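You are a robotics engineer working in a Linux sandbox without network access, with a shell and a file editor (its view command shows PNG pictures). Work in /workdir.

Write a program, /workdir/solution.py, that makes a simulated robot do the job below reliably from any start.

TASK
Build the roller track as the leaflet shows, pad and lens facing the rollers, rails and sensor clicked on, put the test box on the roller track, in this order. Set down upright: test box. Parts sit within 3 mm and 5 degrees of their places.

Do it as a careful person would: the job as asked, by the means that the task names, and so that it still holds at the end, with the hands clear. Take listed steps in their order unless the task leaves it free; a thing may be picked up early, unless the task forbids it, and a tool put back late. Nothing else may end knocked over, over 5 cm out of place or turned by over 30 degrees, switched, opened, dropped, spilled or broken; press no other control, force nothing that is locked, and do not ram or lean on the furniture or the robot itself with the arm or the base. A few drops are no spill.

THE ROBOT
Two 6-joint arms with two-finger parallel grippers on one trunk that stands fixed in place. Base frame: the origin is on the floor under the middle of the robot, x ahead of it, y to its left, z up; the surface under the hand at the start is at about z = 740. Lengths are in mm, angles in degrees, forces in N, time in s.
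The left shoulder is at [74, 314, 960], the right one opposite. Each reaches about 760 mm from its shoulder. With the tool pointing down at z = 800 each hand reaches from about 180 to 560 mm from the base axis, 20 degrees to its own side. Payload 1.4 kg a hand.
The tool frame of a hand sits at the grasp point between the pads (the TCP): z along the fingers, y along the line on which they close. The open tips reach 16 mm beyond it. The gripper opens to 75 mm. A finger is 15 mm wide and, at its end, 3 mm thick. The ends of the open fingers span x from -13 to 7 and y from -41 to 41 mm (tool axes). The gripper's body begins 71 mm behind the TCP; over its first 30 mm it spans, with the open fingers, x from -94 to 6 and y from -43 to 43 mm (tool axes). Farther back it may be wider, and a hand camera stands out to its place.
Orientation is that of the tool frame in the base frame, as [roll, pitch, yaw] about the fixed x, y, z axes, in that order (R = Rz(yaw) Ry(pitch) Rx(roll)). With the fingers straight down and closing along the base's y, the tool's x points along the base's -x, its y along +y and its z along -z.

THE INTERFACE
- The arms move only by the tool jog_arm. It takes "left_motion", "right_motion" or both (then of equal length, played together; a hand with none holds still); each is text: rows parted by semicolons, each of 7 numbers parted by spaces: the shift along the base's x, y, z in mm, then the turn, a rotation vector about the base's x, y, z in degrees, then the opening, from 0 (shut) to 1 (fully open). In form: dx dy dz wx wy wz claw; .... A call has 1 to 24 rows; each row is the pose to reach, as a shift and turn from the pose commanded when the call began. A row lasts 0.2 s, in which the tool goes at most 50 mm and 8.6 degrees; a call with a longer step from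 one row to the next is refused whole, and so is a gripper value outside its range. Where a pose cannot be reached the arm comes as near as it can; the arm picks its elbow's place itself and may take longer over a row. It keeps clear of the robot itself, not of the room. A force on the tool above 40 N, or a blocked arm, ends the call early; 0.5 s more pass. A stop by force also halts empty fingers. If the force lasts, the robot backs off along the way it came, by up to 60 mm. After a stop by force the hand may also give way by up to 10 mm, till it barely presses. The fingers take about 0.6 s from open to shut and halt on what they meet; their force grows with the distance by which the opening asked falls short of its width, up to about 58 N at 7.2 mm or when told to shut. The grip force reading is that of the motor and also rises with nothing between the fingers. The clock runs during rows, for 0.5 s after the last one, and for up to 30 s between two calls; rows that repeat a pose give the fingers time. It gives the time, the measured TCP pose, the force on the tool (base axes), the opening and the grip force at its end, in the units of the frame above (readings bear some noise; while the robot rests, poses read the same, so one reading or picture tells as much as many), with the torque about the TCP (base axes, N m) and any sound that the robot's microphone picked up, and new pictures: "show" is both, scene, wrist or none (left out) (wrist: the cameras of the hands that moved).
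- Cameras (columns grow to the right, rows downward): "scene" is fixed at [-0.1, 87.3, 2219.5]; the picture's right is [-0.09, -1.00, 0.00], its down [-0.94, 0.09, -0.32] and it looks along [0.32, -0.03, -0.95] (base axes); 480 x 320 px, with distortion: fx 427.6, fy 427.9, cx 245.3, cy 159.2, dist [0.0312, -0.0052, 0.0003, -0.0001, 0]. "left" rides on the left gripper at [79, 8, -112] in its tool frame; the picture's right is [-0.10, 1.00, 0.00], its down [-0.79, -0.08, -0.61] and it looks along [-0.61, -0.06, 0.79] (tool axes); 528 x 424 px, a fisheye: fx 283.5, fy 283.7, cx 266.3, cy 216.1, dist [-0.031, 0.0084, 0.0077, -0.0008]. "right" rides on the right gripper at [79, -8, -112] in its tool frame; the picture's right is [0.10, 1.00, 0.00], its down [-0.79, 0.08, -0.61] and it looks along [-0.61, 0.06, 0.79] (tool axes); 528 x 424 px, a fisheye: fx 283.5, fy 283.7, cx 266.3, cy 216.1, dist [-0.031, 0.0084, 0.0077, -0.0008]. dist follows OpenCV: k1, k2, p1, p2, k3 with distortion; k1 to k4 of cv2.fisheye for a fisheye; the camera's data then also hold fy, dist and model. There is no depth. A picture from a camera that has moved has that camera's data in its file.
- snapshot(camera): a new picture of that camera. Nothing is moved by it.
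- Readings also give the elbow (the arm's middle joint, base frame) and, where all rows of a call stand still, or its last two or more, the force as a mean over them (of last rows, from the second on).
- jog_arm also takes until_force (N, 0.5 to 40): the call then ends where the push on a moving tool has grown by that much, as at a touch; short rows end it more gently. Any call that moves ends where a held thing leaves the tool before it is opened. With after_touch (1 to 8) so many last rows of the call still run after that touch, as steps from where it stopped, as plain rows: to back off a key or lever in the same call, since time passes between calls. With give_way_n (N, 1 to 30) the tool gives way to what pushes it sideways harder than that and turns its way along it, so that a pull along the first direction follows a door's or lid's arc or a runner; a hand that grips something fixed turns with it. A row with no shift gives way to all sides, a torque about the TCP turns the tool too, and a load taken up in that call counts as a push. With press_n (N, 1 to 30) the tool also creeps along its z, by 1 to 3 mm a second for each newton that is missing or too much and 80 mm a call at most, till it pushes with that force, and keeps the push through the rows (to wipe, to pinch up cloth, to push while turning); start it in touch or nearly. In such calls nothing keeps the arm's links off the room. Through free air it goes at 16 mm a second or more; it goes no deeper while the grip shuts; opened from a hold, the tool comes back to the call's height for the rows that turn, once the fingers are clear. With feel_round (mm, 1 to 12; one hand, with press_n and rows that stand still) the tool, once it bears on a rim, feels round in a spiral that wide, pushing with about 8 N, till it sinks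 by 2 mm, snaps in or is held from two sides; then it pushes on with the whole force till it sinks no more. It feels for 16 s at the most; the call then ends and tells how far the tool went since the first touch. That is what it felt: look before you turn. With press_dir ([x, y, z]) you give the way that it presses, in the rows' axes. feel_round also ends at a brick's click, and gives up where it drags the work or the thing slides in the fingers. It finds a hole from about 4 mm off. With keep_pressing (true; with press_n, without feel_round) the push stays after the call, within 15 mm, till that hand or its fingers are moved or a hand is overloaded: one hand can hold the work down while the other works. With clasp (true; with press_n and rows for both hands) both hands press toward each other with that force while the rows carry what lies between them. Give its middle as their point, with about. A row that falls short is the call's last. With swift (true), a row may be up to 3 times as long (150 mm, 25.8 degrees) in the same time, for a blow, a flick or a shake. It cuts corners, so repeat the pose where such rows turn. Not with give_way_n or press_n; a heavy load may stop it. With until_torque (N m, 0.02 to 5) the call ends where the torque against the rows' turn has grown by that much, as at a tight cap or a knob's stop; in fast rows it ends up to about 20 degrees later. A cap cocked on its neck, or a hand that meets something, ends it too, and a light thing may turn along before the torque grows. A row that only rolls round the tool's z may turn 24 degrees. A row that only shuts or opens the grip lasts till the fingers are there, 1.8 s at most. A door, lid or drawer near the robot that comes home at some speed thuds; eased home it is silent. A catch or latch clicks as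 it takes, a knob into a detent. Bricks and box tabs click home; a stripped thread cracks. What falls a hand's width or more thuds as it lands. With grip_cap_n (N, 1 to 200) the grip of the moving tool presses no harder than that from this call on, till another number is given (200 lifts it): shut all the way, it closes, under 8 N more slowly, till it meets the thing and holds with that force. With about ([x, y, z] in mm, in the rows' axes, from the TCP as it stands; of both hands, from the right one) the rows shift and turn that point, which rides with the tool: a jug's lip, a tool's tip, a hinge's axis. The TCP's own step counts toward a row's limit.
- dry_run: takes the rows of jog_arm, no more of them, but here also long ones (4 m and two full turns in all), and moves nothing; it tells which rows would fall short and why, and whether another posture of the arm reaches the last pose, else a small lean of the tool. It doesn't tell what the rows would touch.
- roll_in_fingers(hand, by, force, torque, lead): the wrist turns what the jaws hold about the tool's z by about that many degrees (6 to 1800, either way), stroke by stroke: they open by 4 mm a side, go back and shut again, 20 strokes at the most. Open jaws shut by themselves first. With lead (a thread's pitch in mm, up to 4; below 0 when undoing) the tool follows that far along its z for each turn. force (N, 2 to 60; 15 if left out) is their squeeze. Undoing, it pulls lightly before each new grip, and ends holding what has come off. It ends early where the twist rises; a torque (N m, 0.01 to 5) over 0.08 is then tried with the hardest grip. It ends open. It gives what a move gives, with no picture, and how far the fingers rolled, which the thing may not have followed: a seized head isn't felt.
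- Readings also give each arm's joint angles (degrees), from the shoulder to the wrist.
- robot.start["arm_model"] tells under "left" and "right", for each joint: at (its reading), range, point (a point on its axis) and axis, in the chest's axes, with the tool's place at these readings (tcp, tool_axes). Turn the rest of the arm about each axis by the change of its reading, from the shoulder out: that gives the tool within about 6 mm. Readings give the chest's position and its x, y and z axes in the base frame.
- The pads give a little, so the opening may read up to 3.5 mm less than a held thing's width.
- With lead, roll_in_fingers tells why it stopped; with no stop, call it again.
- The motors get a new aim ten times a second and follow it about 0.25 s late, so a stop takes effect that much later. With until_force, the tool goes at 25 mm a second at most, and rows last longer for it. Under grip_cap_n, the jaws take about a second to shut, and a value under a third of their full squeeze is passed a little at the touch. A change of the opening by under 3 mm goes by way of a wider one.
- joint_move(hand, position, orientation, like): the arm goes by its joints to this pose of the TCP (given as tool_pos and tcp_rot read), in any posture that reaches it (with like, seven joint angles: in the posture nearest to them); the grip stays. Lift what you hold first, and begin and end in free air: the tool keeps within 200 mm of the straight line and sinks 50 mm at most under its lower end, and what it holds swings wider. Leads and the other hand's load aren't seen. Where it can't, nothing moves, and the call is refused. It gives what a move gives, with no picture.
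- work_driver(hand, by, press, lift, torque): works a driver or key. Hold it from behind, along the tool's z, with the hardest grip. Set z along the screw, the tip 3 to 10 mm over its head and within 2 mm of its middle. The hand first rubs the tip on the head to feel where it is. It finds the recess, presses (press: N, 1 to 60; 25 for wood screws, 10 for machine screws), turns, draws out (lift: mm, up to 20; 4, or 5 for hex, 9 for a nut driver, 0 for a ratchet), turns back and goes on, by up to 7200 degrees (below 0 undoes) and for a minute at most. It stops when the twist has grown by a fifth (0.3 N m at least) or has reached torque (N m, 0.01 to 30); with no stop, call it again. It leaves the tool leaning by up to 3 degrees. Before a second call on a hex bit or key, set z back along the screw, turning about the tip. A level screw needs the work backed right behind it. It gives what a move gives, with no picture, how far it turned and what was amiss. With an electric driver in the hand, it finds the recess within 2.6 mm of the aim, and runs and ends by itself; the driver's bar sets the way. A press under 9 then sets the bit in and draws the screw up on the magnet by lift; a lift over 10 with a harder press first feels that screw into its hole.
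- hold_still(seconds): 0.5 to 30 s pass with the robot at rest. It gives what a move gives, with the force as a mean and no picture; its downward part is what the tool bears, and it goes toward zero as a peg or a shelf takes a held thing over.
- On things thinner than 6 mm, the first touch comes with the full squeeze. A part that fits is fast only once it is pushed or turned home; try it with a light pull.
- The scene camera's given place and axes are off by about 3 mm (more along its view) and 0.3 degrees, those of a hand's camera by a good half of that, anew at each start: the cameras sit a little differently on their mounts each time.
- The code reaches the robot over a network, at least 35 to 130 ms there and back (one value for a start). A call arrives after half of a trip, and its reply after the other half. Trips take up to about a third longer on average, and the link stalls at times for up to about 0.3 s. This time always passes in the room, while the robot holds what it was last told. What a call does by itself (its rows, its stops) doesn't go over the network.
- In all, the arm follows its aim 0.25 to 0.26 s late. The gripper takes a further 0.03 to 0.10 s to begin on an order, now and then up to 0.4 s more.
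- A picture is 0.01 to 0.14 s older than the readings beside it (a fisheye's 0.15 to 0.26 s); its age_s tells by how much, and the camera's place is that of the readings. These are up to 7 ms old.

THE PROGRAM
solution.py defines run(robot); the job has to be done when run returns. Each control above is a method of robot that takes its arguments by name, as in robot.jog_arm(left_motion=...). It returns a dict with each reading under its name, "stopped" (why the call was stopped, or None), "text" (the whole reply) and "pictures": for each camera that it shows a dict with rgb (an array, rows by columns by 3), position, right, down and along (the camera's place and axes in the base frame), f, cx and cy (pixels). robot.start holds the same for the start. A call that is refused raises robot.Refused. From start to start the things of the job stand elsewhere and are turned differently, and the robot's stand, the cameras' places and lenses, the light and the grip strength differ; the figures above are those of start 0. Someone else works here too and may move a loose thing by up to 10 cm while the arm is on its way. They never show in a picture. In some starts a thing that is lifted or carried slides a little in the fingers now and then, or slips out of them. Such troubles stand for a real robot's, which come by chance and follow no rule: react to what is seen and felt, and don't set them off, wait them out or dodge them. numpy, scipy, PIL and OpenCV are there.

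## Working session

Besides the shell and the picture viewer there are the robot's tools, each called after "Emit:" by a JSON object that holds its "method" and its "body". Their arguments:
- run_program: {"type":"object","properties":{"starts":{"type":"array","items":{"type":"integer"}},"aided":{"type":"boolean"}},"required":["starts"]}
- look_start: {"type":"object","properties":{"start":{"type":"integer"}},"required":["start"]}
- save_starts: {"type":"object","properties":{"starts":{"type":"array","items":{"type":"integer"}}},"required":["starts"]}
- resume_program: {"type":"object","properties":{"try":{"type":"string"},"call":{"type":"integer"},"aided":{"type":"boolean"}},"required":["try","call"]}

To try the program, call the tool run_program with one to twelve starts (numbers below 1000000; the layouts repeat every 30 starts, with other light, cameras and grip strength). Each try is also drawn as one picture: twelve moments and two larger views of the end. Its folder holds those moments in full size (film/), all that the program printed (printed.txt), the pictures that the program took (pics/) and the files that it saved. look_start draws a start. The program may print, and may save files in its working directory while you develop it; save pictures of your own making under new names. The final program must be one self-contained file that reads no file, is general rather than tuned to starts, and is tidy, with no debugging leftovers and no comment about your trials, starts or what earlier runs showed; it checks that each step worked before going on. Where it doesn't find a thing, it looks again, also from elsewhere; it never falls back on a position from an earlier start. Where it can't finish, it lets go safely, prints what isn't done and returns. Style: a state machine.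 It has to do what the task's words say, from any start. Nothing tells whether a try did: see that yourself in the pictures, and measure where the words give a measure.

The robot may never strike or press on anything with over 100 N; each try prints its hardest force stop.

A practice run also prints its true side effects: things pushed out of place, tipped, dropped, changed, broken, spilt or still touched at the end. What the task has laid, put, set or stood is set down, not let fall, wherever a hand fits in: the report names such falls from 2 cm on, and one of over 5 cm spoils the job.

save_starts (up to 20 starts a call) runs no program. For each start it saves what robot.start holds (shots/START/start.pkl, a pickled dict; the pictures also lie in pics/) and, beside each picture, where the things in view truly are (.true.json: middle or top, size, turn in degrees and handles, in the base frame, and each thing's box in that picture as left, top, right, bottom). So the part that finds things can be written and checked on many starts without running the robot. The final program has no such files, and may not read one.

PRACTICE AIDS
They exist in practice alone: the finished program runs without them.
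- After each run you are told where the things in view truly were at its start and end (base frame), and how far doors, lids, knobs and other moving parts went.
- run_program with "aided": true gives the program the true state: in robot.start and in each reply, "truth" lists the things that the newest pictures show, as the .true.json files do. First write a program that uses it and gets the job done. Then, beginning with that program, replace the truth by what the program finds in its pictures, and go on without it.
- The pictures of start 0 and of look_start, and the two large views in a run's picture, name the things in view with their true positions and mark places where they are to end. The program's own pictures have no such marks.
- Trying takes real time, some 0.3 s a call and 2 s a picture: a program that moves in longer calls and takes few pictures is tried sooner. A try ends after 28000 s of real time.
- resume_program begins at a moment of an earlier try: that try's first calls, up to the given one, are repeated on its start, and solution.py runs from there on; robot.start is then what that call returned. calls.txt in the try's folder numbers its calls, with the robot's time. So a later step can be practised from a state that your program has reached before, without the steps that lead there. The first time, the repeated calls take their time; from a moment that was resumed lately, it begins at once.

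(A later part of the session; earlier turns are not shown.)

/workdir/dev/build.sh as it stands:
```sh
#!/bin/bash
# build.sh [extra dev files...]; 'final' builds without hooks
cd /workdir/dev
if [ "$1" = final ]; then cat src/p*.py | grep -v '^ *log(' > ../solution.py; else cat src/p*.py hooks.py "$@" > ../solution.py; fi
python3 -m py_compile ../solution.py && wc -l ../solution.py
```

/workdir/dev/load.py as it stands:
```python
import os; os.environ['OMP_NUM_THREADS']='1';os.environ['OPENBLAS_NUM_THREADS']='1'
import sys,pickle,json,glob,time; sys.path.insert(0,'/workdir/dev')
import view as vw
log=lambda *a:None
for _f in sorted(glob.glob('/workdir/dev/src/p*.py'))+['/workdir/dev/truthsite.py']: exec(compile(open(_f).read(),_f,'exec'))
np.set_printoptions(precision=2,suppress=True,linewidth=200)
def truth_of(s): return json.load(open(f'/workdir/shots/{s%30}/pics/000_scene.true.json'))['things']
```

```bash
cd /workdir/dev; cat src/p6*.py src/p7*.py
```

```text
# ---------------------------------------------------------------------------------------------
# Finding things anywhere on the table. A pattern is a list of layers (heights, weighted points):
# the points are laid over a map of the picture, as it would fall on planes at those heights.
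# ---------------------------------------------------------------------------------------------

WORK_AREA = ((480, 0), (390, 660))
HUES = {'blue': (116, 40, 0.25), 'yellow': (-80, 14, 0.42), 'orange': (-33, 19, 0.4), 'brown': (-52, 19, 0.14),
        'green': (-140, 40, 0.2)}     # hue, its spread and the least saturation, all against the table's grey


def ramp(value, middle, width):
    return np.clip(0.5 + (value - middle) / width, 0, 1)


def colours(view):
    """For each colour that matters, how surely each pixel has it."""
    if view.colours:
        return view.colours
    uv = view.pixels(grid(range(200, 700, 10), span(500, 10), [TABLE]))
    table = sample(view.smooth, uv[view.sees(uv)][None])[0]
    grey = np.median(table[table.sum(1) >= np.percentile(table.sum(1), 35)], 0)
    level = np.log((view.smooth + 4) / (grey + 4))
    red, blue = level[..., 0] - level[..., 1], level[..., 2] - level[..., 1]
    hue, saturation = np.degrees(np.arctan2(blue, red)), np.hypot(red, blue)
    maps = {name: ramp(-np.abs(hue - middle), -spread, 8) * ramp(saturation, least, least / 2)
            for name, (middle, spread, least) in HUES.items()}
    maps['dark'] = ramp(-level.max(2), 0.8, 0.3)
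    maps['grey'] = ramp(-saturation, -0.25, 0.1)
    weakest, square = view.smooth.min(2), np.ones((21, 21))
    maps['ink'] = ramp(1 - weakest / np.maximum(cv2.morphologyEx(weakest, cv2.MORPH_CLOSE, square), 1), 0.22, 0.25)
    maps['bright'] = ramp(weakest / np.maximum(cv2.morphologyEx(weakest, cv2.MORPH_OPEN, square[:7, :7]), 1), 1.15, 0.3)
    view.colours.update(maps)
    return maps


def weighted(points, total):
    return np.c_[points, np.full(len(points), total / len(points))]


def patch(x0, x1, y0, y1, step=1.5):
    return grid(np.arange(x0 + step / 2, x1, step), np.arange(y0 + step / 2, y1, step))


def block_pattern(half, rim=9):
    """A block shows its colour all over its footprint, at every height, and not around it."""
    x, y, z = half
    around = patch(-x - rim, x + rim, -y - rim, y + rim)
    around = around[(np.abs(around) > (x + 1, y + 1)).any(1)]
    return [((2, 2 * z - 1), np.vstack([weighted(patch(-x, x, -y, y), 1), weighted(around, -0.6)]))]


def bars(x0, x1, ys, total, width=10):
    return weighted(np.vstack([patch(x0, x1, y - width / 2, y + width / 2) for y in ys]), total)


def leaflet_pattern():
    """The title and the eight drawings are inked, the rows between them are blank."""
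    drawings = [a + offset for a in (-155, -52, 52, 155) for offset in span(28, 4)]
    gaps, row = [a + offset for a in (-103, 0, 103) for offset in span(4, 2)], span(200, 4)
    rows = [(272, row[row < 8], 0.2), (272, row[row > 30], -0.2), (290, row, -0.1), (218, row, -0.15),
            (180, drawings, 0.4), (138, row, -0.2), (102, row[row > -45], -0.15), (50, drawings, 0.4), (75, gaps, -0.1)]
    slant = np.radians(LEAFLET_SLANT)
    return [([b * np.sin(slant)], weighted(grid(a, [b * np.cos(slant)]), total)) for b, a, total in rows]


LEAFLET_SLANT = 55.0
FRAME_PATTERN = [([PLATE_TOP], np.vstack([bars(-156, 187, (-67, 67), 1), bars(-156, 187, (-48, 48), -0.5),
                                          bars(-186, -162, (-67, 67), -0.15), bars(193, 217, (-67, 67), -0.15)])),
                 ([17], weighted(np.vstack([patch(x - 7, x + 7, -50, 50) for x in (-143, 135)]), 0.3))]
CRADLE_PATTERN = [([8, 28], np.vstack([bars(-145, 145, (-69, 69), 1, 14), bars(-145, 145, (-95, 95), -0.6),
                                       bars(-170, -150, (-69, 69), -0.2), bars(150, 170, (-69, 69), -0.2)]))]


def pattern_scores(view, image, pattern, yaws, area, cell):
    """The pattern's score at every yaw and every cell of an area (middle, reach), and the cells."""
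    border = int(max(norm(points[:, :2]).max() for _, points in pattern) / cell) + 1
    xs, ys = (middle + span(reach + border * cell, cell) for middle, reach in zip(*area))
    cells = grid(xs, ys, [TABLE]).reshape(len(xs), len(ys), 3)
    size = fft.next_fast_len(len(xs), True), fft.next_fast_len(len(ys), True)
    spectra = np.zeros((len(yaws), size[0], size[1] // 2 + 1), np.complex64)
    for heights, points in pattern:
        planes = [view.pixels(cells + (0, 0, height)) for height in heights]
        layer = fft.rfft2(np.mean([sample(image, uv) * view.sees(uv) for uv in planes], 0, np.float32), size)
        for spectrum, yaw in zip(spectra, yaws):
            index = np.rint(-points[:, :2] @ rot((0, 0, yaw))[:2, :2].T / cell).astype(int)
            kernel = np.bincount(np.ravel_multi_index(index.T, size, 'wrap'), points[:, 2], size[0] * size[1])
            spectrum += layer * fft.rfft2(kernel.reshape(size).astype(np.float32))
    inner = np.s_[border:len(xs) - border, border:len(ys) - border]
    return fft.irfft2(spectra, size)[(..., *inner)], cells[inner]


def match_pattern(view, image, pattern, yaws, area, count=1):
    """The best few places of a pattern as (score, pose on the table)."""
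    scores, cells = pattern_scores(view, image, pattern, yaws, area, 5.0)
    found = []
    for _ in range(count):
        k, i, j = np.unravel_index(scores.argmax(), scores.shape)
        scores[:, norm(cells - cells[i, j]) < 15] = -1
        close = yaws[k] + (yaws[1] - yaws[0]) * span(1, 0.25)
        fine, places = pattern_scores(view, image, pattern, close, (cells[i, j, :2], (12, 12)), 2.0)
        k, i, j = np.unravel_index(fine.argmax(), fine.shape)
        found.append((float(fine.max()), flat(*places[i, j, :2], close[k])))
    return sorted(found, key=lambda result: -result[0])


def levelled(T, like):
    """T with the height and the tilt of another pose."""
    return displaced(like, difference(like, T) * [1, 1, 0, 0, 0, 1])


def fit_on_table(view, shape, candidates):
    """Of some rough poses of a big shape, the one whose edges fit best, and that fit."""
    results = []
    for T in candidates:
        expected = inv(view.T) @ T
        fit = refine(view, shape, expected, expected, expected, (8, 8, 0.5, 0.1, 0.1, 3), sigmas=(2, 1.4, 1, 0.7, 0.7))
        results.append((levelled(view.T @ fit.M, T), fit))
    return max(results, key=lambda result: result[1].share)


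def yaw_of(T):
    return np.degrees(np.arctan2(-T[0, 1], T[1, 1]))


def colour_share(view, colour, shape, T, points, others=()):
    """The share of those points on a shape's surface that show in a colour, and how many show at all."""
    M = inv(view.T) @ T
    P = carry(M, points)
    shown = view.sees(view.project(P)) & ~shape.hides(inv(M)[:3, 3], points, -0.45)
    for other, M_other in others:
        shown &= ~other.hides(inv(M_other)[:3, 3], carry(inv(M_other), P), 1.5)
    if not shown.any():
        return 0.0, 0
    return sample(colours(view)[colour], view.project(P[shown])[None]).mean(), shown.sum()


def has_colour(view, kind, T, others=()):
    return colour_share(view, kind.colour, kind.shape, T, kind.skin, others)[0] > 0.55


def mark_rating(view, kind, T, others=()):
    """From -0.5 to 0.5: how well the mark that tells a part's front from its back agrees with a pose."""
    colour, points = kind.mark
    share, count = colour_share(view, colour, Shape([centred(*kind.half)]), T, points, others)
    return (share - 0.5) * min(2 * count / len(points), 1)


def block_of(thing, margin=0):
    return thing.T, -thing.kind.half - margin, thing.kind.half + margin


def known_blocks(site, but=None):
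    """The blocks that fill all that is on the map and has a colour."""
    blocks = [(site.leaflet, (-212, 0, 0), (212, 297, 0)), (site.cradle, (-148, -81, 0), (148, 81, 38))]
    blocks += [block_of(thing, 3) for thing in site.things if thing is not but and thing.kind is not ROLLER]
    return [block for block in blocks if block[0] is not None and block[0] is not but]


def find_frame(view):
    found = match_pattern(view, colours(view)['bright'], FRAME_PATTERN, range(0, 360, 4), ((480, 0), (250, 400)), 3)
    T, fit = fit_on_table(view, FRAME, [T @ flip for _, T in found for flip in (np.eye(4), flat(31, 0, 180, 0))])
    return T if fit.good(0.4, 200) else None


def find_leaflet(view):
    (score, T), = match_pattern(view, colours(view)['ink'], leaflet_pattern(), range(-135, -44, 6), ((650, 0), (300, 500)))
    return T @ turn(x=LEAFLET_SLANT) if score > 0.25 else None


def find_cradle(view):
    (score, T), = match_pattern(view, colours(view)['brown'], CRADLE_PATTERN, range(-90, 90, 4), WORK_AREA)
    return T if score > 0.3 else None


def count_rollers(site, view):
    """Maps the rollers in the cradle; an empty slot shows wood."""
    for T in site.slots(site.cradle):
        uv = view.pixels(carry(T, grid([-5, 0, 5], span(45, 5), [11])))
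        blue, brown = (sample(colours(view)[colour], uv[None]).mean() for colour in ('blue', 'brown'))
        kind = BRAKE if blue > 0.5 else ROLLER if brown < 0.4 else None
        if kind in site.missing() and view.sees(uv).mean() > 0.8:
            site.things.append(Thing(kind, T))


def find_block(view, kind, area=WORK_AREA):
    """The best place for an upright part by its colour, and the score of that place."""
    yaws = range(0, 180, int(min(600 / kind.half.max(), 30)))
    (score, T), = match_pattern(view, colours(view)[kind.colour] - 0.35, block_pattern(kind.half), yaws, area)
    return raised(T, kind.half[2]), score


def take_stock(site, view):
    """Adds to the map what it lacks and the view shows."""
    if site.frame is None:
        site.frame = find_frame(view)
    if site.leaflet is None:
        site.leaflet = find_leaflet(view)
    if site.cradle is None or any(kind.round for kind in site.missing()):
        T = find_cradle(view.without(known_blocks(site, site.cradle)))
        if T is not None and view.sees(view.pixels(np.array(site.slots(T))[:, :3, 3])).all():
            site.things = [thing for thing in site.things if not site.rests_in(site.cradle, thing)]
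            site.cradle = T
            count_rollers(site, view)
    for kind in site.missing():
        if not kind.round:
            T, score = find_block(view.without(known_blocks(site)), kind)
            log('found', kind.name, round(score, 2), T[:2, 3], round(yaw_of(T)))
            if score > 0.3:
                site.things.append(Thing(kind, T))


# ---------------------------------------------------------------------------------------------
# Moving about and seeing from the hand
# ---------------------------------------------------------------------------------------------

CAMERA_TURNS = grid([0], [0], [-8, 0, 8], span(6, 0.6), span(6, 0.6), span(3, 1.5))
TABLE_SHIFTS = grid(span(20, 2.5), span(20, 2.5), span(8, 4), [0], [0], span(9, 3))
SEAT_SHIFTS = grid(span(10, 2), span(10, 2), span(14, 2), [0], [0], [0])
SLIDES = grid(span(14, 2), span(1.5, 1.5), span(12, 2), [0], span(14, 2), [0])


class Worker:
    """The two arms and the map. arm is the one at work; held is the pose in its tool of the part that it holds."""

    def __init__(self, robot):
        self.robot, self.site = robot, Site()
        self.arms = {hand: Arm(robot, hand) for hand in SIDE}
        self.arm, self.move, self.held = self.arms['right'], None, None

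    def load(self):
        return None if self.held is None else self.move.thing

    def travel(self, T, pace=1.0):
        arm, balls = self.arm, gripper_balls(round(self.arm.opening))
        if self.load():
            load = part_balls(self.load().kind)
            balls = np.vstack([balls, np.c_[carry(self.held, load[:, :3]), load[:, 3] + 8]])
        arm.follow(route(arm.hand, arm.aim, arm.aim_for(T), balls, self.site.obstacles(self.load())), pace)

    def park(self, hand):
        self.arm = self.arms[hand]
        if not self.arm.parked:
            self.travel(parking(hand, np.array(self.robot.start['pictures']['scene']['position'])))
            self.arm.parked = True

    def take_turn(self, hand):
        self.park('left' if hand == 'right' else 'right')
        self.arm = self.arms[hand]

    def look_at(self, point, distance, hands=tuple(SIDE), unlike=()):
        hand, T = viewpoint(self.site, point, distance, hands, unlike)
        self.take_turn(hand)
        self.travel(T)
        return self.arm.look()

    def hiders(self, view, but=()):
        """The shapes that may hide something else in a view, with their poses in the camera's axes."""
        return [(thing.kind.shape, inv(self.arm.mount) @ self.held if thing is self.load() else inv(view.T) @ thing.T)
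                for thing in self.site.things if thing not in but]

    def fix_on_frame(self, view, wide=True):
        """Finds the camera's true pose from the frame and what is built into it."""
        shape, inside = self.site.model(self.site.frame, self.load())
        expected = inv(view.T) @ self.site.frame
        others = self.hiders(view, inside + [t for t in self.site.things if t is not self.load() and self.site.rests_in(self.site.cradle, t)])
        starts = [expected] + (search(view, shape, expected, np.eye(4), CAMERA_TURNS, others) if wide else [])
        fit = best_fit(view, shape, starts, expected, inv(self.arm.mount), (6, 6, 6, 2, 2, 2), others)
        if not fit.good(0.5, 80):
            if wide:
                raise Trouble('the frame is not seen')
            return self.fix_on_frame(view)
        self.arm.anchor(view, self.site.frame @ inv(fit.M))

    def fit_standing(self, view, shape, guesses, others):
        """The fit of a shape that stands on the table near one of the guesses."""
        fits = []
        for T in guesses:
            expected, about = inv(view.T) @ T, inv(view.T) @ pose(T[:3, 3])
            starts = [expected] + search(view, shape, expected, about, TABLE_SHIFTS, others, 1 + 2 // len(guesses))
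            fits.append(best_fit(view, shape, starts, expected, about, (20, 20, 4, 1, 1, 10), others))
        return max(fits, key=lambda fit: fit.share)

    def find_cradle(self, view):
        site = self.site
        shape, inside = site.model(site.cradle, self.load())
        fit = self.fit_standing(view, shape, [site.cradle], self.hiders(view, inside))
        if not fit.good(0.55, 80):
            raise Trouble('the cradle is not where it was')
        T = levelled(view.T @ fit.M, site.cradle)
        self.arm.anchor(view, T @ inv(fit.M))
        for roller in inside:
            roller.T = T @ inv(site.cradle) @ roller.T
        site.cradle = T

    def find_on_table(self, view, thing, wide):
        """Finds a loose part by its edges, and with wide also by its colour all around."""
        kind, others = thing.kind, self.hiders(view, [thing]) + [(FRAME, inv(view.T) @ self.site.frame)]
        guesses = [thing.T]
        if wide:
            T, score = find_block(view.without(known_blocks(self.site, thing)), kind, (thing.T[:2, 3], (120, 120)))
            log('   colour', round(score, 2), difference(thing.T, T)[:2], round(yaw_of(T) - yaw_of(thing.T)))
            guesses += [T @ turn(z=angle) for angle in ((0, 22.5, 45, 67.5) if kind is SENSOR else (0,))]
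        fit = self.fit_standing(view, kind.shape, guesses, others)
        if kind.mark and wide:
            fit = self.tell_front(view, thing, levelled(view.T @ fit.M, thing.T), others)
        T = levelled(view.T @ fit.M, thing.T)
        if not (fit.good(0.55, 20) and has_colour(view, kind, view.T @ fit.M, others) and (wide or close(T, thing.T, 7, 4))):
            if wide:
                raise Trouble(f'the {kind.name} is not where it was')
            return self.find_on_table(view, thing, True)
        self.arm.anchor(view, T @ inv(fit.M))
        thing.T = max((T @ flip for flip in kind.turns), key=lambda option: option[:3, 0] @ thing.T[:3, 0])

    def tell_front(self, view, thing, T, others):
        """Of the fits that differ by whole sides of the part, the one that agrees with its mark."""
        kind = thing.kind
        poses = [T @ turn(z=angle) for angle in range(0, 360, 90 if kind is SENSOR else 180)]
        fits = [self.fit_standing(view, kind.shape, [T], others) for T in poses]
        ratings = [fit.share + mark_rating(view, kind, view.T @ fit.M, others)
                   + 0.3 * (thing.facing_known and close(T, thing.T, 20, 20)) for T, fit in zip(poses, fits)]
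        log('   facing', np.array2string(np.array(ratings), precision=2))
        thing.facing_known = np.diff(sorted(ratings))[-1] > 0.25
        return fits[np.argmax(ratings)]

    def find_in_holder(self, view, thing, holder):
        """Finds a part in or on the frame or the cradle; the camera's pose is known."""
        shape, inside = self.site.model(holder, thing)
        others = self.hiders(view, inside + [thing]) + [(shape, inv(view.T) @ holder)]
        expected = inv(view.T) @ thing.T
        starts = [expected] + search(view, thing.kind.shape, expected, expected, SEAT_SHIFTS, others, 2)
        fit = best_fit(view, thing.kind.shape, starts, expected, expected, (3, 4, 3, 2, 2, 2), others)
        if not (fit.good(0.55, 15) and has_colour(view, thing.kind, view.T @ fit.M, others)):
            raise Trouble(f'the {thing.kind.name} is not where it should be')
        return view.T @ fit.M

    def find(self, view, thing, wide=True):
        """Brings the pose of a loose part up to date."""
        site = self.site
        if site.rests_in(site.cradle, thing):
            self.find_cradle(view)
            thing.T = thing.T @ pose((0, (inv(thing.T) @ self.find_in_holder(view, thing, site.cradle))[1, 3], 0))
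        elif thing.T[2, 3] > TABLE + thing.kind.half[2] + 15 and site.over_frame(thing):
            self.fix_on_frame(view, wide)
            thing.T = self.find_in_holder(view, thing, site.frame)
        else:
            if site.over_frame(thing):
                self.fix_on_frame(view, wide)
            self.find_on_table(view, thing, wide)

    def find_in_hand(self, view, wide):
        """Brings held up to date. Without wide, a part that is too hidden is taken to sit as before."""
        kind, about = self.move.thing.kind, inv(self.arm.mount)
        expected = about @ self.held
        others = [(self.site.model(self.site.frame, self.move.thing)[0], inv(view.T) @ self.site.frame)]
        starts = [expected] + search(view, kind.shape, expected, about, SLIDES, others, 2 if wide else 1)
        fit = best_fit(view, kind.shape, starts, expected, about, (5, 1.5, 5, 0.5, 5, 0.5), others)
        if fit.good(0.5, 15) and has_colour(view, kind, view.T @ fit.M, others):
            self.held = self.arm.mount @ fit.M
        elif wide:
            raise Trouble(f'the {kind.name} is not seen in the hand')

    def gripping(self):
        return self.move.width - 5.5 < self.arm.opening < self.move.width + 3

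    def check_grip(self):
        if not self.gripping():
            raise Trouble(f'the grip is {self.arm.opening:.1f} mm wide, not {self.move.width:.0f}')
```

```bash
cd /workdir/dev; cat src/p8*.py hooks.py pp.py ed.py; ./build.sh
```

```text
# ---------------------------------------------------------------------------------------------
# The job
# ---------------------------------------------------------------------------------------------

HOVER = 5.0
LOOKOUTS = [(420, 0), (380, -330), (380, 330), (600, -200), (600, 200), (240, -150), (240, 150), (330, -520), (330, 520)]


class Job(Worker):
    """The state machine: each state is a method that gives the next one."""

    def __init__(self, robot):
        super().__init__(robot)
        self.troubles = self.attempts = 0
        self.landing = None

    def run(self):
        state = self.survey
        while state:
            try:
                state = state()
            except (Trouble, self.robot.Refused) as trouble:
                print(f'{state.__name__}: {trouble}')
                self.troubles += 1
                state = self.recover if self.troubles < 8 else None

    def survey(self):
        site = self.site
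        for hand in SIDE:
            self.park(hand)
        before = site.things
        site.things, site.cradle = [t for t in before if t.seat is not None or site.rests_in(site.frame, t)], None
        take_stock(site, View(self.robot.snapshot(camera='scene')['pictures']['scene']))
        for x, y in [site.cradle[:2, 3]] * (site.cradle is not None) + LOOKOUTS:
            if site.missing() or site.frame is None:
                take_stock(site, self.look_at(np.array([x, y, TABLE]), 380))
        if site.missing() or site.frame is None:
            print('not found:', [kind.name for kind in site.missing()])
            return self.finish
        for hand, arm in self.arms.items():
            if not arm.sightings.places:
                self.fix_on_frame(self.look_at(site.frame[:3, 3], 320, [hand]))
        return self.choose

    def choose(self):
        site = self.site
        kind, seats = site.open_step()
        if kind is None:
            return self.finish
        if not all(thing.facing_known for thing in site.things):
            return self.inspect
        self.attempts = 0
        blocking = [thing for thing in site.things if site.in_the_way(thing) and thing.kind is not kind]
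        if blocking:
            seat = next(seats[0] for kind, seats in leaflet_steps() if kind is blocking[0].kind)
            self.move, _ = plan_move(site, blocking[:1], seat, aside=True)
        else:
            seat = max(seats, key=lambda s: norm((site.frame @ s)[:2, 3] - site.cradle[:2, 3])) if kind.round else seats[0]
            self.move, _ = plan_move(site, [t for t in site.things if t.kind is kind and t.seat is None], seat)
        if self.move is None:
            print(f'no way to place the {kind.name}')
            return self.finish
        return self.approach

    def inspect(self):
        """Looks at a part from close by, to tell its front from its back."""
        thing, rays = next(thing for thing in self.site.things if not thing.facing_known), []
        while not thing.facing_known:
            if len(rays) == 4:
                raise Trouble(f'the front of the {thing.kind.name} is not seen')
            view = self.look_at(thing.T[:3, 3] + (0, 0, thing.kind.half[2]), 190, unlike=rays)
            self.find(view, thing)
            rays.append(self.arm.true()[:3, :3] @ (-0.21, 0, 0.978))
        return self.choose

    def approach(self):
        move, thing = self.move, self.move.thing
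        self.take_turn(move.hand)
        self.arm.claw = move.opening / FULL_OPENING
        planned = thing.T @ move.pick
        self.travel(backed(planned, LOOK_HEIGHT))
        return self.grasp if self.still_there(planned, True) else self.choose

    def still_there(self, planned, wide):
        """Looks at the part that is to be picked up: whether the planned grasp still fits it."""
        self.find(self.arm.look(), self.move.thing, wide)
        return self.move.thing.facing_known and close(planned, self.move.thing.T @ self.move.pick, 14, 6)

    def grasp(self):
        arm, move, thing = self.arm, self.move, self.move.thing
        planned = thing.T @ move.pick
        if not arm.reaches(planned):
            self.site.shunned[arm.hand].append(planned)
            return self.choose
        tips = carry(planned, grid([-7, 7], [-move.opening / 2, move.opening / 2], [16]))
        clearance = carry(thing.T, thing.kind.skin)[:, 2].max() + 9 - tips[:, 2].min()
        for _ in range(4):
            arm.move(backed(thing.T @ move.pick, clearance))
            if not self.still_there(planned, False):
                arm.move(backed(arm.true(), 40))
                return self.choose
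            off = untwist(inv(backed(thing.T @ move.pick, clearance)) @ arm.true())
            log('   hover', off)
            if abs(off[1]) < 0.35 * thing.kind.gap and norm(off[:3]) < 5 and norm(off[3:]) < 2.5:
                break
        target = thing.T @ move.pick
        for attempt in range(4):
            arm.move(target, step=12)
            off = untwist(inv(target) @ arm.true())
            log('   down', off)
            if norm(off[:3]) < 3 + attempt:
                break
        else:
            raise Trouble('the fingers are held up above the part')
        arm.set_opening(0, grip_cap_n=thing.kind.squeeze)
        self.held = inv(move.grasp)
        self.check_grip()
        arm.move(raised(arm.true(), LOOK_HEIGHT), step=20)
        self.check_grip()
        return self.bring

    def bring(self):
        move = self.move
        self.travel(raised(move.place @ inv(self.held), move.thing.kind.entry + 35), 0.8)
        self.check_grip()
        self.measure(wide=True)
        return self.align

    def measure(self, wide=False):
        """Looks at the held part and at what it is to go into; gives its feet's offsets from their places."""
        site, move, view = self.site, self.move, self.arm.look()
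        self.find_in_hand(view, wide)
        if move.seat is not None or site.rests_in(site.frame, Thing(move.thing.kind, move.place)):
            self.fix_on_frame(view, wide)
        elif move.thing.kind.round:
            before = site.cradle
            self.find_cradle(view)
            move.place = site.cradle @ inv(before) @ move.place
        return self.offsets()

    def offsets(self):
        part, place, feet = self.arm.true() @ self.held, self.move.place, self.move.thing.kind.feet
        off = (carry(part, feet) - carry(place, feet)) @ self.axes()
        log('   feet', *off, 'turn', difference(place, part)[3:] @ self.axes())
        return off

    def axes(self):
        return rot((0, 0, yaw_of(self.move.place)))

    def tool_for(self, height):
        """The pose of the tool that has the held part at a height over its place."""
        return raised(self.move.place, height) @ inv(self.held)

    def align(self):
        arm, move, kind = self.arm, self.move, self.move.thing.kind
        if move.seat is None and not kind.round:
            return self.set_down
        for _ in range(4):
            arm.move(self.tool_for(kind.entry + HOVER), 12)
            off = self.measure() - (0, 0, kind.entry + HOVER)
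            if np.abs(off[:, :2]).max() < 2.5 and np.abs(off[:, 2]).max() < 4.5:
                break
        self.landing, arm.snaps = arm.aim_for(self.tool_for(kind.entry), friction=0), 0
        return self.find_seat if kind.click else self.push_home

    def rub(self, rows, size, depths, forces):
        """Wiggles the part about its landing pose; the depth and the push go from their first to their last value."""
        k, fraction = np.arange(rows), np.linspace(0, 1, rows)
        waves = np.c_[np.sin(3 * np.pi * fraction) if self.move.thing.kind.click else np.sin(1.4 * k), np.sin(1.4 * k), np.sin(0.85 * k)]
        waves = np.vstack([waves * size * self.move.thing.kind.wiggle, np.zeros((2, 3))])
        depth, force = (np.interp(np.r_[fraction, 1, 1], (0, 0.8), values) for values in (depths, forces))
        shifts = np.c_[waves[:, :2], -depth] @ self.axes().T
        aims = displaced(self.landing @ self.held, np.c_[shifts, waves[:, 2:] * (0, 0, 1)]) @ inv(self.held)
        self.arm.play(np.array([self.arm.loaded(aim, push) for aim, push in zip(aims, force)]))

    def correct_landing(self):
        shift = difference(self.arm.true() @ self.held, self.move.place) * (1, 1, 0, 0, 0, 1)
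        self.landing = displaced(self.landing @ self.held, shift) @ inv(self.held)

    def find_seat(self):
        """Rubs a part over its pins with a light push till it drops onto them."""
        entry = self.move.thing.kind.entry
        for _ in range(5):
            self.rub(22, 1, (0, 0), (1, 3.5))
            off = self.measure()
            if off[:, 2].min() < entry - 4 and np.abs(off[:, :2]).max() > 5:
                break
            if off[:, 2].max() < entry - 4.5:
                return self.push_home
            self.arm.aim_at(raised(self.landing, HOVER * (off[:, 2].min() > entry - 3)))
            self.correct_landing()
        raise Trouble(f'the {self.move.thing.kind.name} does not find its pins')

    def push_home(self):
        arm, kind = self.arm, self.move.thing.kind
        depth = kind.entry * kind.click
        for force in (5, 8, 12, 16, 20) if kind is not BOX else (2, 3, 4):
            self.rub(8, 0.3 if kind.click else 1, (depth, kind.entry), (force - 4, force))
            off, depth = self.measure(), kind.entry
            if arm.snaps if kind.click else off[:, 2].max() < 3 and np.abs(off[:, :2].mean(0)).max() < 1.8:
                return self.release
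            if not kind.click:
                self.correct_landing()
                if off[:, 2].max() > kind.entry - 4 and kind is not BOX:
                    arm.aim_at(raised(self.landing, HOVER))
                    depth = 0
        raise Trouble(f'the {kind.name} does not go home')

    def set_down(self):
        """Stands a part on the table."""
        self.arm.move(self.tool_for(12), 12)
        self.arm.aim_at(self.arm.loaded(self.arm.aim_for(self.tool_for(-2)), 3), 6)
        self.offsets()
        return self.release

    def release(self):
        arm, move, thing = self.arm, self.move, self.move.thing
        arm.aim_at(raised(arm.aim_for(arm.true()), -3))
        thing.T = flat(*move.place[:2, 3], yaw_of(move.place), move.place[2, 3])
        arm.set_opening(move.opening)
        self.held = None
        arm.move(backed(arm.true(), LOOK_HEIGHT), step=20)
        return self.verify

    def verify(self):
        move, thing = self.move, self.move.thing
        place = thing.T
        self.find(self.arm.look(), thing)
        off = untwist(inv(place) @ thing.T)
        log('seated', off)
        if move.seat is not None and norm(off[:2]) < 2.4 and abs(off[2]) < 4:
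            thing.seat, thing.T = move.seat, self.site.frame @ move.seat @ pose(off[:3] @ place[:3, :3].T @ self.site.frame[:3, :3] * (1, 1, 0))
        elif move.seat is not None:
            self.troubles += 0.5
        return self.choose

    def recover(self):
        arm = self.arm
        if self.held is not None and self.gripping():
            arm.move(raised(arm.true(), 45), 8)
            self.attempts += 1
            return self.bring if self.attempts < 3 else None
        self.held = None
        if self.move:
            self.site.shunned[arm.hand].append(self.move.thing.T @ self.move.pick)
        arm.move(backed(arm.true(), 60))
        return self.survey

    def finish(self):
        for hand in SIDE:
            self.park(hand)


def run(robot):
    Job(robot).run()


# ======================= development hooks (not in the final program) =======================
import pickle, time, traceback, os, json
np.set_printoptions(precision=1, suppress=True, linewidth=220)
_LOG = open('log.txt', 'w') if os.path.basename(os.path.dirname(os.getcwd())) == 'runs' else open(os.devnull, 'w')
_S = dict(clock=0, call=0, pics=[], fits=[], t0=time.time(), sight=[], truth=None)
def log(*a):
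    print('%5.0f %4.0fs c%d p%d' % (_S['clock'], time.time() - _S['t0'], _S['call'], len(_S['pics']) - 1), *a, file=_LOG, flush=True)
_print = print
def print(*a, **k):
    if 'file' in k: return _print(*a, **k)
    log('PRINT', *a); _print(*a, **k)
class _Spy:
    def __init__(s, r): s._r = r; s.start = r.start; s.Refused = r.Refused
    def __getattr__(s, n):
        f = getattr(s._r, n)
        def g(**k):
            r = f(**k); _S['call'] += 1; _S['clock'] = r.get('clock', _S['clock'])
            if 'truth' in r:
                _S['truth'] = r['truth']
            if n == 'snapshot': _S['pics'].append(dict(cam=k['camera'], pic=r['pictures'][k['camera']], fits=[], truth=r.get('truth')))
            extra = [l for l in r['text'].split('\n') if not l.startswith(('left', 'right', 'chest', 'clock')) and n == 'jog_arm']
            _S['last'] = r
            if extra or r.get('stopped'): log('REPLY', r.get('stopped'), extra)
            return r
        return g
def _state():
    j = _S['job']; s = j.site; m = j.move
    return dict(frame=s.frame, cradle=s.cradle, leaflet=s.leaflet, things=[(t.kind.name, t.T, t.seat) for t in s.things], held=j.held, target=m and s.things.index(m.thing) if m and m.thing in s.things else None, place=m and m.place)
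_init = Job.__init__
def _init2(self, robot): _S['job'] = self; _init(self, robot)
Job.__init__ = _init2
_look = Arm.look
def _look2(self):
    v = _look(self); _S['pics'][-1].update(free=np.packbits(v.free), T=v.T, read=self.read, aim=self.aim, opening=self.opening, mount=self.mount, state=_state()); return v
Arm.look = _look2
_anchor = Arm.anchor
def _anchor2(self, view, T):
    _S['pics'][-1].update(T0=view.T, T=T); _anchor(self, view, T)
Arm.anchor = _anchor2
_best = best_fit
def best_fit(view, shape, starts, expected, about, spread, others=(), **k):
    f = _best(view, shape, starts, expected, about, spread, others, **k)
    d = untwist(inv(about) @ f.M @ inv(expected) @ about)
    if _S['pics']:
        P, uv, n = visible_edges(view, shape, f.M, others)
        w = soft_match(*edges_near(view, uv, n, 3), .7)[1] if len(P) else np.zeros(0)
        _S['pics'][-1]['fits'].append(dict(uv=uv.astype('f4'), w=w.astype('f4'), M=f.M, expected=expected))
    log('      fit n%d %.2f of %d' % (len(shape.points), f.share, f.count), d)
    return f
for _n in [n for n in 'survey choose inspect approach grasp bring align find_seat push_home set_down release recover finish verify press_home review put_by give_up'.split() if hasattr(Job, n)]:
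    def _w(f):
        def g(self):
            m = self.move
            log('STATE', f.__name__, *((m.thing.kind.name, m.hand, 'seat' if m.seat is not None else 'via', m.thing.T[:3, 3], m.place[:3, 3], 'tool', (m.thing.T@m.pick)[:3, 2], (m.place@m.grasp)[:3, 2], 'grasp', m.grasp[:3, 3], m.grasp[:3, 2]) if f.__name__ == 'approach' else ()))
            return f(self)
        g.__name__ = f.__name__
        return g
    setattr(Job, _n, _w(getattr(Job, _n)))
_hc = colour_share
def colour_share(view, colour, *a, **k):
    r = _hc(view, colour, *a, **k); log('      colour', colour, '%.2f of %d' % r); return r
_run = run
def run(robot):
    cv2.setNumThreads(1); _S['start'] = int(os.getcwd().split('start')[-1].split('_')[0]); _S['truth'] = robot.start.get('truth')
    try: _run(_Spy(robot))
    except Exception: log('CRASH', traceback.format_exc()); _print('CRASH')
    log('END')
    pickle.dump(_S['pics'], open('pics.pkl', 'wb'))
# pp.py run:pic[:colour] ... raw|overlay|colour map, env S scale, C crop (in rotated picture)
from load import *
s=float(os.environ.get('S',1)); crop=eval(os.environ.get('C','None')); ims=[]; cache={}
for a in sys.argv[1:]:
    r,i,*c=a.split(':'); n,st=r.split('_')
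    if r not in cache: cache[r]=pickle.load(open(f'/workdir/runs/{n}_start{st}/pics.pkl','rb'))
    p=cache[r][int(i)]; im=p['pic']['rgb']
    if c and c[0]!='raw':
        v=View(p['pic'])
        if 'T' in p: v.T=p['T']; v.free=np.unpackbits(p['free'])[:v.free.size].reshape(v.free.shape)
        im=np.dstack([colours(v)[k]*255 for k in (c*3)[:3]]).astype('u1')
    im=cv2.resize(im,None,fx=s,fy=s,interpolation=cv2.INTER_CUBIC)
    if not c:
      for k,f in enumerate(p['fits'][-int(os.environ.get('N',3)):]):
        for uv,w in zip(f['uv'],f['w']):
            cv2.circle(im,tuple(np.rint(((uv+.5)*s-.5)*16).astype(int).tolist()),10,((0,255,0),(0,255,255),(255,255,0))[k%3] if w>.5 else (255,0,0),-1,cv2.LINE_AA,4)
    if p['cam']!='scene': im=im[::-1,::-1]
    if crop: im=im[int(crop[1]*s):int(crop[3]*s),int(crop[0]*s):int(crop[2]*s)]
    im=np.ascontiguousarray(im); cv2.putText(im,a,(4,16),0,.55,(255,0,255),2); ims.append(im)
H=max(i.shape[0] for i in ims);W=max(i.shape[1] for i in ims)
ims=[np.pad(i,((0,H-i.shape[0]),(0,W-i.shape[1]),(0,0))) for i in ims]
vw.save('/tmp/a.png',vw.grid(ims,min(len(ims),max(1,1600//W))))
def edit(p,*pairs):
    p='/workdir/dev/'+p if p.endswith('.py') else __import__('glob').glob(f'/workdir/dev/src/{p}_*.py')[0]
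    s=open(p).read()
    for pair in pairs:
        if len(pair)==2:
            a,b=pair; assert s.count(a)>=1,(p,a); s=s.replace(a,b)
        else:
            a,z,b=pair; i=s.index(a); j=s.index(z,i+1) if z else len(s); s=s[:i]+b+s[j:]
    open(p,'w').write(s)
1809 ../solution.py
```

Emit:
{"method": "run_program", "body": {"starts": [24,8,4,22,20,3]}}

```text
start 24: the program ran to its end; ended at 571 s after 297 calls; force stops 0; side effects: none; picture: runs/013_start24/film.png
truly, at the start (base frame, mm): track roller middle [205.0, 213.0, 766.0], turned 178.0 degrees; track roller middle [247.0, 212.0, 766.0], turned 178.0 degrees; track roller middle [331.0, 209.0, 766.0], turned 178.0 degrees; track roller middle [373.0, 208.0, 766.0], turned 178.0 degrees; track roller middle [415.0, 207.0, 766.0], turned 178.0 degrees; brake roller middle [289.0, 210.0, 766.0], turned 178.0 degrees; track roller middle [457.0, 205.0, 766.0], turned 178.0 degrees; end stop middle [476.0, -414.0, 771.0], turned 168.0 degrees; guide rail middle [378.0, 82.0, 753.0], turned -171.0 degrees; guide rail middle [266.0, -192.0, 753.0], turned -91.0 degrees; photo sensor middle [205.0, -204.0, 765.0], turned -105.0 degrees; test box middle [321.0, -419.0, 775.0], turned 92.0 degrees; roller track top [405.0, -91.0, 796.0], turned -90.0 degrees; roller cradle middle [330.0, 209.0, 754.0], turned -92.0 degrees; leaflet middle [696.0, -161.0, 873.0], turned -86.0 degrees
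truly, at the end (base frame, mm): track roller middle [404.0, 35.0, 784.0], turned 90.0 degrees; track roller middle [403.0, -7.0, 784.0], turned -90.0 degrees; track roller middle [403.0, -217.0, 784.0], turned -90.0 degrees; track roller middle [404.0, -50.0, 784.0], turned -90.0 degrees; track roller middle [404.0, -133.0, 784.0], turned -90.0 degrees; brake roller middle [403.0, -175.0, 784.0], turned -90.0 degrees; track roller middle [404.0, -92.0, 784.0], turned -90.0 degrees; end stop middle [406.0, -250.0, 799.0], turned -90.0 degrees; guide rail middle [338.0, -91.0, 811.0], turned 90.0 degrees; guide rail middle [472.0, -91.0, 811.0], turned -90.0 degrees; photo sensor middle [505.0, -154.0, 823.0], turned -89.0 degrees; test box middle [404.0, -90.0, 831.0], turned -90.0 degrees; roller track top [405.0, -91.0, 796.0], turned -90.0 degrees; roller cradle middle [331.0, 209.0, 754.0], turned -92.0 degrees
approach: the photo sensor is not where it was
approach: the photo sensor is not where it was

start 8: the program ran to its end; ended at 290 s after 163 calls; force stops 0; side effects: track rail is still touched; picture: runs/013_start8/film.png
truly, at the start (base frame, mm): track roller middle [293.0, 257.0, 766.0], turned 172.0 degrees; track roller middle [334.0, 251.0, 766.0], turned 172.0 degrees; track roller middle [418.0, 240.0, 766.0], turned 172.0 degrees; track roller middle [459.0, 235.0, 766.0], turned 172.0 degrees; track roller middle [501.0, 229.0, 766.0], turned 172.0 degrees; brake roller middle [376.0, 246.0, 766.0], turned 172.0 degrees; track roller middle [543.0, 224.0, 766.0], turned 172.0 degrees; end stop middle [301.0, -364.0, 771.0], turned -12.0 degrees; guide rail middle [242.0, -46.0, 753.0], turned 87.0 degrees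; guide rail middle [293.0, -18.0, 753.0], turned -87.0 degrees; photo sensor middle [565.0, -260.0, 765.0], turned -38.0 degrees; test box middle [413.0, -504.0, 775.0], turned -46.0 degrees; roller track top [455.0, -41.0, 796.0], turned -90.0 degrees; roller cradle middle [417.0, 241.0, 754.0], turned -98.0 degrees
truly, at the end (base frame, mm): track roller middle [454.0, 85.0, 784.0], turned -90.0 degrees; track roller middle [454.0, -167.0, 784.0], turned -90.0 degrees; track roller middle [453.0, -83.0, 784.0], turned -90.0 degrees; track roller middle [453.0, -41.0, 784.0], turned -90.0 degrees; track roller middle [454.0, 1.0, 784.0], turned -90.0 degrees; brake roller middle [453.0, -125.0, 784.0], turned -90.0 degrees; track roller middle [456.0, 43.0, 784.0], turned 90.0 degrees; end stop middle [301.0, -364.0, 771.0], turned -12.0 degrees; guide rail middle [242.0, -46.0, 753.0], turned 87.0 degrees; guide rail middle [521.0, -45.0, 892.0], turned -89.0 degrees; photo sensor middle [565.0, -260.0, 765.0], turned -38.0 degrees; test box middle [413.0, -504.0, 775.0], turned -46.0 degrees; roller track top [455.0, -41.0, 796.0], turned -90.0 degrees; leaflet middle [791.0, -70.0, 873.0], turned -84.0 degrees; roller cradle middle [417.0, 241.0, 754.0], turned -98.0 degrees
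bring: the guide rail is not seen in the hand
bring: the guide rail is not seen in the hand
bring: the guide rail is not seen in the hand

start 4: the program ran to its end; ended at 560 s after 272 calls; force stops 0; side effects: none; picture: runs/013_start4/film.png
truly, at the start (base frame, mm): track roller middle [247.0, 192.0, 766.0], turned -174.0 degrees; track roller middle [288.0, 197.0, 766.0], turned -174.0 degrees; track roller middle [372.0, 206.0, 766.0], turned -174.0 degrees; track roller middle [413.0, 211.0, 766.0], turned -174.0 degrees; track roller middle [455.0, 215.0, 766.0], turned -174.0 degrees; brake roller middle [330.0, 201.0, 766.0], turned -174.0 degrees; track roller middle [497.0, 220.0, 766.0], turned -174.0 degrees; end stop middle [531.0, -401.0, 771.0], turned 28.0 degrees; guide rail middle [210.0, -167.0, 753.0], turned -92.0 degrees; guide rail middle [255.0, -74.0, 753.0], turned 92.0 degrees; photo sensor middle [401.0, -129.0, 765.0], turned 174.0 degrees; test box middle [381.0, -446.0, 775.0], turned 14.0 degrees; roller track top [405.0, -91.0, 796.0], turned -90.0 degrees; roller cradle middle [371.0, 206.0, 754.0], turned -84.0 degrees; leaflet middle [727.0, -184.0, 873.0], turned -94.0 degrees
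truly, at the end (base frame, mm): track roller middle [403.0, 35.0, 784.0], turned -90.0 degrees; track roller middle [403.0, -7.0, 784.0], turned -90.0 degrees; track roller middle [403.0, -217.0, 784.0], turned -90.0 degrees; track roller middle [403.0, -133.0, 784.0], turned -90.0 degrees; track roller middle [404.0, -50.0, 784.0], turned -90.0 degrees; brake roller middle [331.0, 201.0, 766.0], turned -174.0 degrees; track roller middle [403.0, -91.0, 784.0], turned -90.0 degrees; end stop middle [531.0, -401.0, 771.0], turned 28.0 degrees; guide rail middle [210.0, -167.0, 753.0], turned -92.0 degrees; guide rail middle [255.0, -74.0, 753.0], turned 92.0 degrees; photo sensor middle [335.0, -351.0, 765.0], turned -180.0 degrees; test box middle [381.0, -446.0, 775.0], turned 14.0 degrees; roller track top [405.0, -91.0, 796.0], turned -90.0 degrees; roller cradle middle [372.0, 206.0, 754.0], turned -84.0 degrees
inspect: the photo sensor is not where it was
grasp: the track roller is not where it should be
grasp: the track roller is not where it should be
approach: the track roller is not where it should be
approach: the track roller is not where it should be
approach: the track roller is not where it should be
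approach: the track roller is not where it should be
approach: the track roller is not where it should be

start 22: the program ran to its end; ended at 194 s after 70 calls; force stops 0; side effects: none; picture: runs/013_start22/film.png
truly, at the start (base frame, mm): track roller middle [289.0, 126.0, 766.0], turned -161.0 degrees; track roller middle [329.0, 139.0, 766.0], turned -161.0 degrees; track roller middle [408.0, 167.0, 766.0], turned -161.0 degrees; track roller middle [448.0, 181.0, 766.0], turned -161.0 degrees; track roller middle [488.0, 194.0, 766.0], turned -161.0 degrees; brake roller middle [369.0, 153.0, 766.0], turned -161.0 degrees; track roller middle [528.0, 208.0, 766.0], turned -161.0 degrees; end stop middle [312.0, -541.0, 771.0], turned 150.0 degrees; guide rail middle [250.0, -143.0, 753.0], turned -87.0 degrees; guide rail middle [329.0, -185.0, 753.0], turned -85.0 degrees; photo sensor middle [579.0, -163.0, 765.0], turned -131.0 degrees; test box middle [429.0, -521.0, 775.0], turned 113.0 degrees; roller track top [455.0, -141.0, 796.0], turned -90.0 degrees; roller cradle middle [408.0, 167.0, 754.0], turned -71.0 degrees
truly, at the end (base frame, mm): track roller middle [289.0, 126.0, 766.0], turned -161.0 degrees; track roller middle [329.0, 139.0, 766.0], turned -161.0 degrees; track roller middle [408.0, 167.0, 766.0], turned -161.0 degrees; track roller middle [448.0, 181.0, 766.0], turned -161.0 degrees; track roller middle [488.0, 194.0, 766.0], turned -161.0 degrees; brake roller middle [369.0, 153.0, 766.0], turned -161.0 degrees; track roller middle [528.0, 208.0, 766.0], turned -161.0 degrees; end stop middle [312.0, -541.0, 771.0], turned 150.0 degrees; guide rail middle [250.0, -143.0, 753.0], turned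 -87.0 degrees; guide rail middle [329.0, -185.0, 753.0], turned -85.0 degrees; photo sensor middle [579.0, -163.0, 765.0], turned -131.0 degrees; test box middle [429.0, -521.0, 775.0], turned 113.0 degrees; roller track top [455.0, -141.0, 796.0], turned -90.0 degrees; leaflet middle [776.0, -95.0, 873.0], turned -98.0 degrees; roller cradle middle [408.0, 167.0, 754.0], turned -71.0 degrees
inspect: the photo sensor is not where it was
inspect: the photo sensor is not where it was
inspect: the photo sensor is not where it was
inspect: the photo sensor is not where it was
inspect: the photo sensor is not where it was
inspect: the photo sensor is not where it was
inspect: the photo sensor is not where it was
inspect: the photo sensor is not where it was

start 20: the program ran to its end; ended at 560 s after 300 calls; force stops 0; side effects: none; picture: runs/013_start20/film.png
truly, at the start (base frame, mm): track roller middle [298.0, 452.0, 766.0], turned 155.0 degrees; track roller middle [336.0, 434.0, 766.0], turned 155.0 degrees; track roller middle [412.0, 398.0, 766.0], turned 155.0 degrees; track roller middle [450.0, 381.0, 766.0], turned 155.0 degrees; track roller middle [489.0, 363.0, 766.0], turned 155.0 degrees; brake roller middle [374.0, 416.0, 766.0], turned 155.0 degrees; track roller middle [527.0, 345.0, 766.0], turned 155.0 degrees; end stop middle [445.0, -366.0, 771.0], turned 127.0 degrees; guide rail middle [227.0, 69.0, 753.0], turned 92.0 degrees; guide rail middle [290.0, 92.0, 753.0], turned -100.0 degrees; photo sensor middle [262.0, -323.0, 765.0], turned 90.0 degrees; test box middle [433.0, -242.0, 775.0], turned 170.0 degrees; roller track top [455.0, 59.0, 796.0], turned -90.0 degrees; roller cradle middle [412.0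, 399.0, 754.0], turned -115.0 degrees
truly, at the end (base frame, mm): track roller middle [453.0, -67.0, 784.0], turned -90.0 degrees; track roller middle [454.0, 17.0, 784.0], turned 90.0 degrees; track roller middle [455.0, 59.0, 784.0], turned 90.0 degrees; track roller middle [454.0, 101.0, 784.0], turned 90.0 degrees; track roller middle [455.0, 143.0, 784.0], turned 90.0 degrees; brake roller middle [453.0, -25.0, 784.0], turned 90.0 degrees; track roller middle [454.0, 185.0, 784.0], turned 90.0 degrees; end stop middle [454.0, -101.0, 799.0], turned -90.0 degrees; guide rail middle [388.0, 59.0, 811.0], turned 90.0 degrees; guide rail middle [522.0, 59.0, 811.0], turned -90.0 degrees; photo sensor middle [555.0, -4.0, 823.0], turned -88.0 degrees; test box middle [505.0, -270.0, 775.0], turned 169.0 degrees; roller track top [455.0, 59.0, 796.0], turned -90.0 degrees; leaflet middle [792.0, 1.0, 873.0], turned -80.0 degrees; roller cradle middle [412.0, 399.0, 754.0], turned -115.0 degrees
inspect: the photo sensor is not where it was
verify: the photo sensor is not where it should be
inspect: the photo sensor is not where it was
inspect: the photo sensor is not where it was
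inspect: the photo sensor is not where it was
inspect: the photo sensor is not where it was
inspect: the photo sensor is not where it was
inspect: the photo sensor is not where it was

start 3: the program ran to its end; ended at 396 s after 219 calls; force stops 0; side effects: track stop is still touched; picture: runs/013_start3/film.png
truly, at the start (base frame, mm): track roller middle [276.0, 257.0, 766.0], turned -173.0 degrees; track roller middle [318.0, 261.0, 766.0], turned -173.0 degrees; track roller middle [401.0, 271.0, 766.0], turned -173.0 degrees; track roller middle [443.0, 276.0, 766.0], turned -173.0 degrees; track roller middle [484.0, 281.0, 766.0], turned -173.0 degrees; brake roller middle [359.0, 266.0, 766.0], turned -173.0 degrees; track roller middle [526.0, 285.0, 766.0], turned -173.0 degrees; end stop middle [559.0, -302.0, 771.0], turned -64.0 degrees; guide rail middle [248.0, -70.0, 753.0], turned 73.0 degrees; guide rail middle [316.0, 148.0, 753.0], turned 178.0 degrees; photo sensor middle [278.0, -421.0, 765.0], turned 57.0 degrees; test box middle [265.0, -296.0, 775.0], turned 163.0 degrees; roller track top [405.0, -41.0, 796.0], turned -90.0 degrees; roller cradle middle [400.0, 271.0, 754.0], turned -83.0 degrees
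truly, at the end (base frame, mm): track roller middle [405.0, 85.0, 784.0], turned -90.0 degrees; track roller middle [404.0, -167.0, 784.0], turned -90.0 degrees; track roller middle [405.0, -83.0, 784.0], turned -90.0 degrees; track roller middle [406.0, -41.0, 784.0], turned -90.0 degrees; track roller middle [404.0, 1.0, 784.0], turned -90.0 degrees; brake roller middle [403.0, -125.0, 784.0], turned -90.0 degrees; track roller middle [405.0, 43.0, 784.0], turned -90.0 degrees; end stop middle [405.0, -197.0, 910.0], turned -90.0 degrees; guide rail middle [472.0, -41.0, 811.0], turned 90.0 degrees; guide rail middle [338.0, -41.0, 811.0], turned 90.0 degrees; photo sensor middle [278.0, -421.0, 765.0], turned 57.0 degrees; test box middle [265.0, -296.0, 775.0], turned 163.0 degrees; roller track top [405.0, -41.0, 796.0], turned -90.0 degrees; leaflet middle [740.0, -25.0, 873.0], turned -82.0 degrees
bring: the end stop is not seen in the hand
bring: the end stop is not seen in the hand
bring: the end stop is not seen in the hand
```

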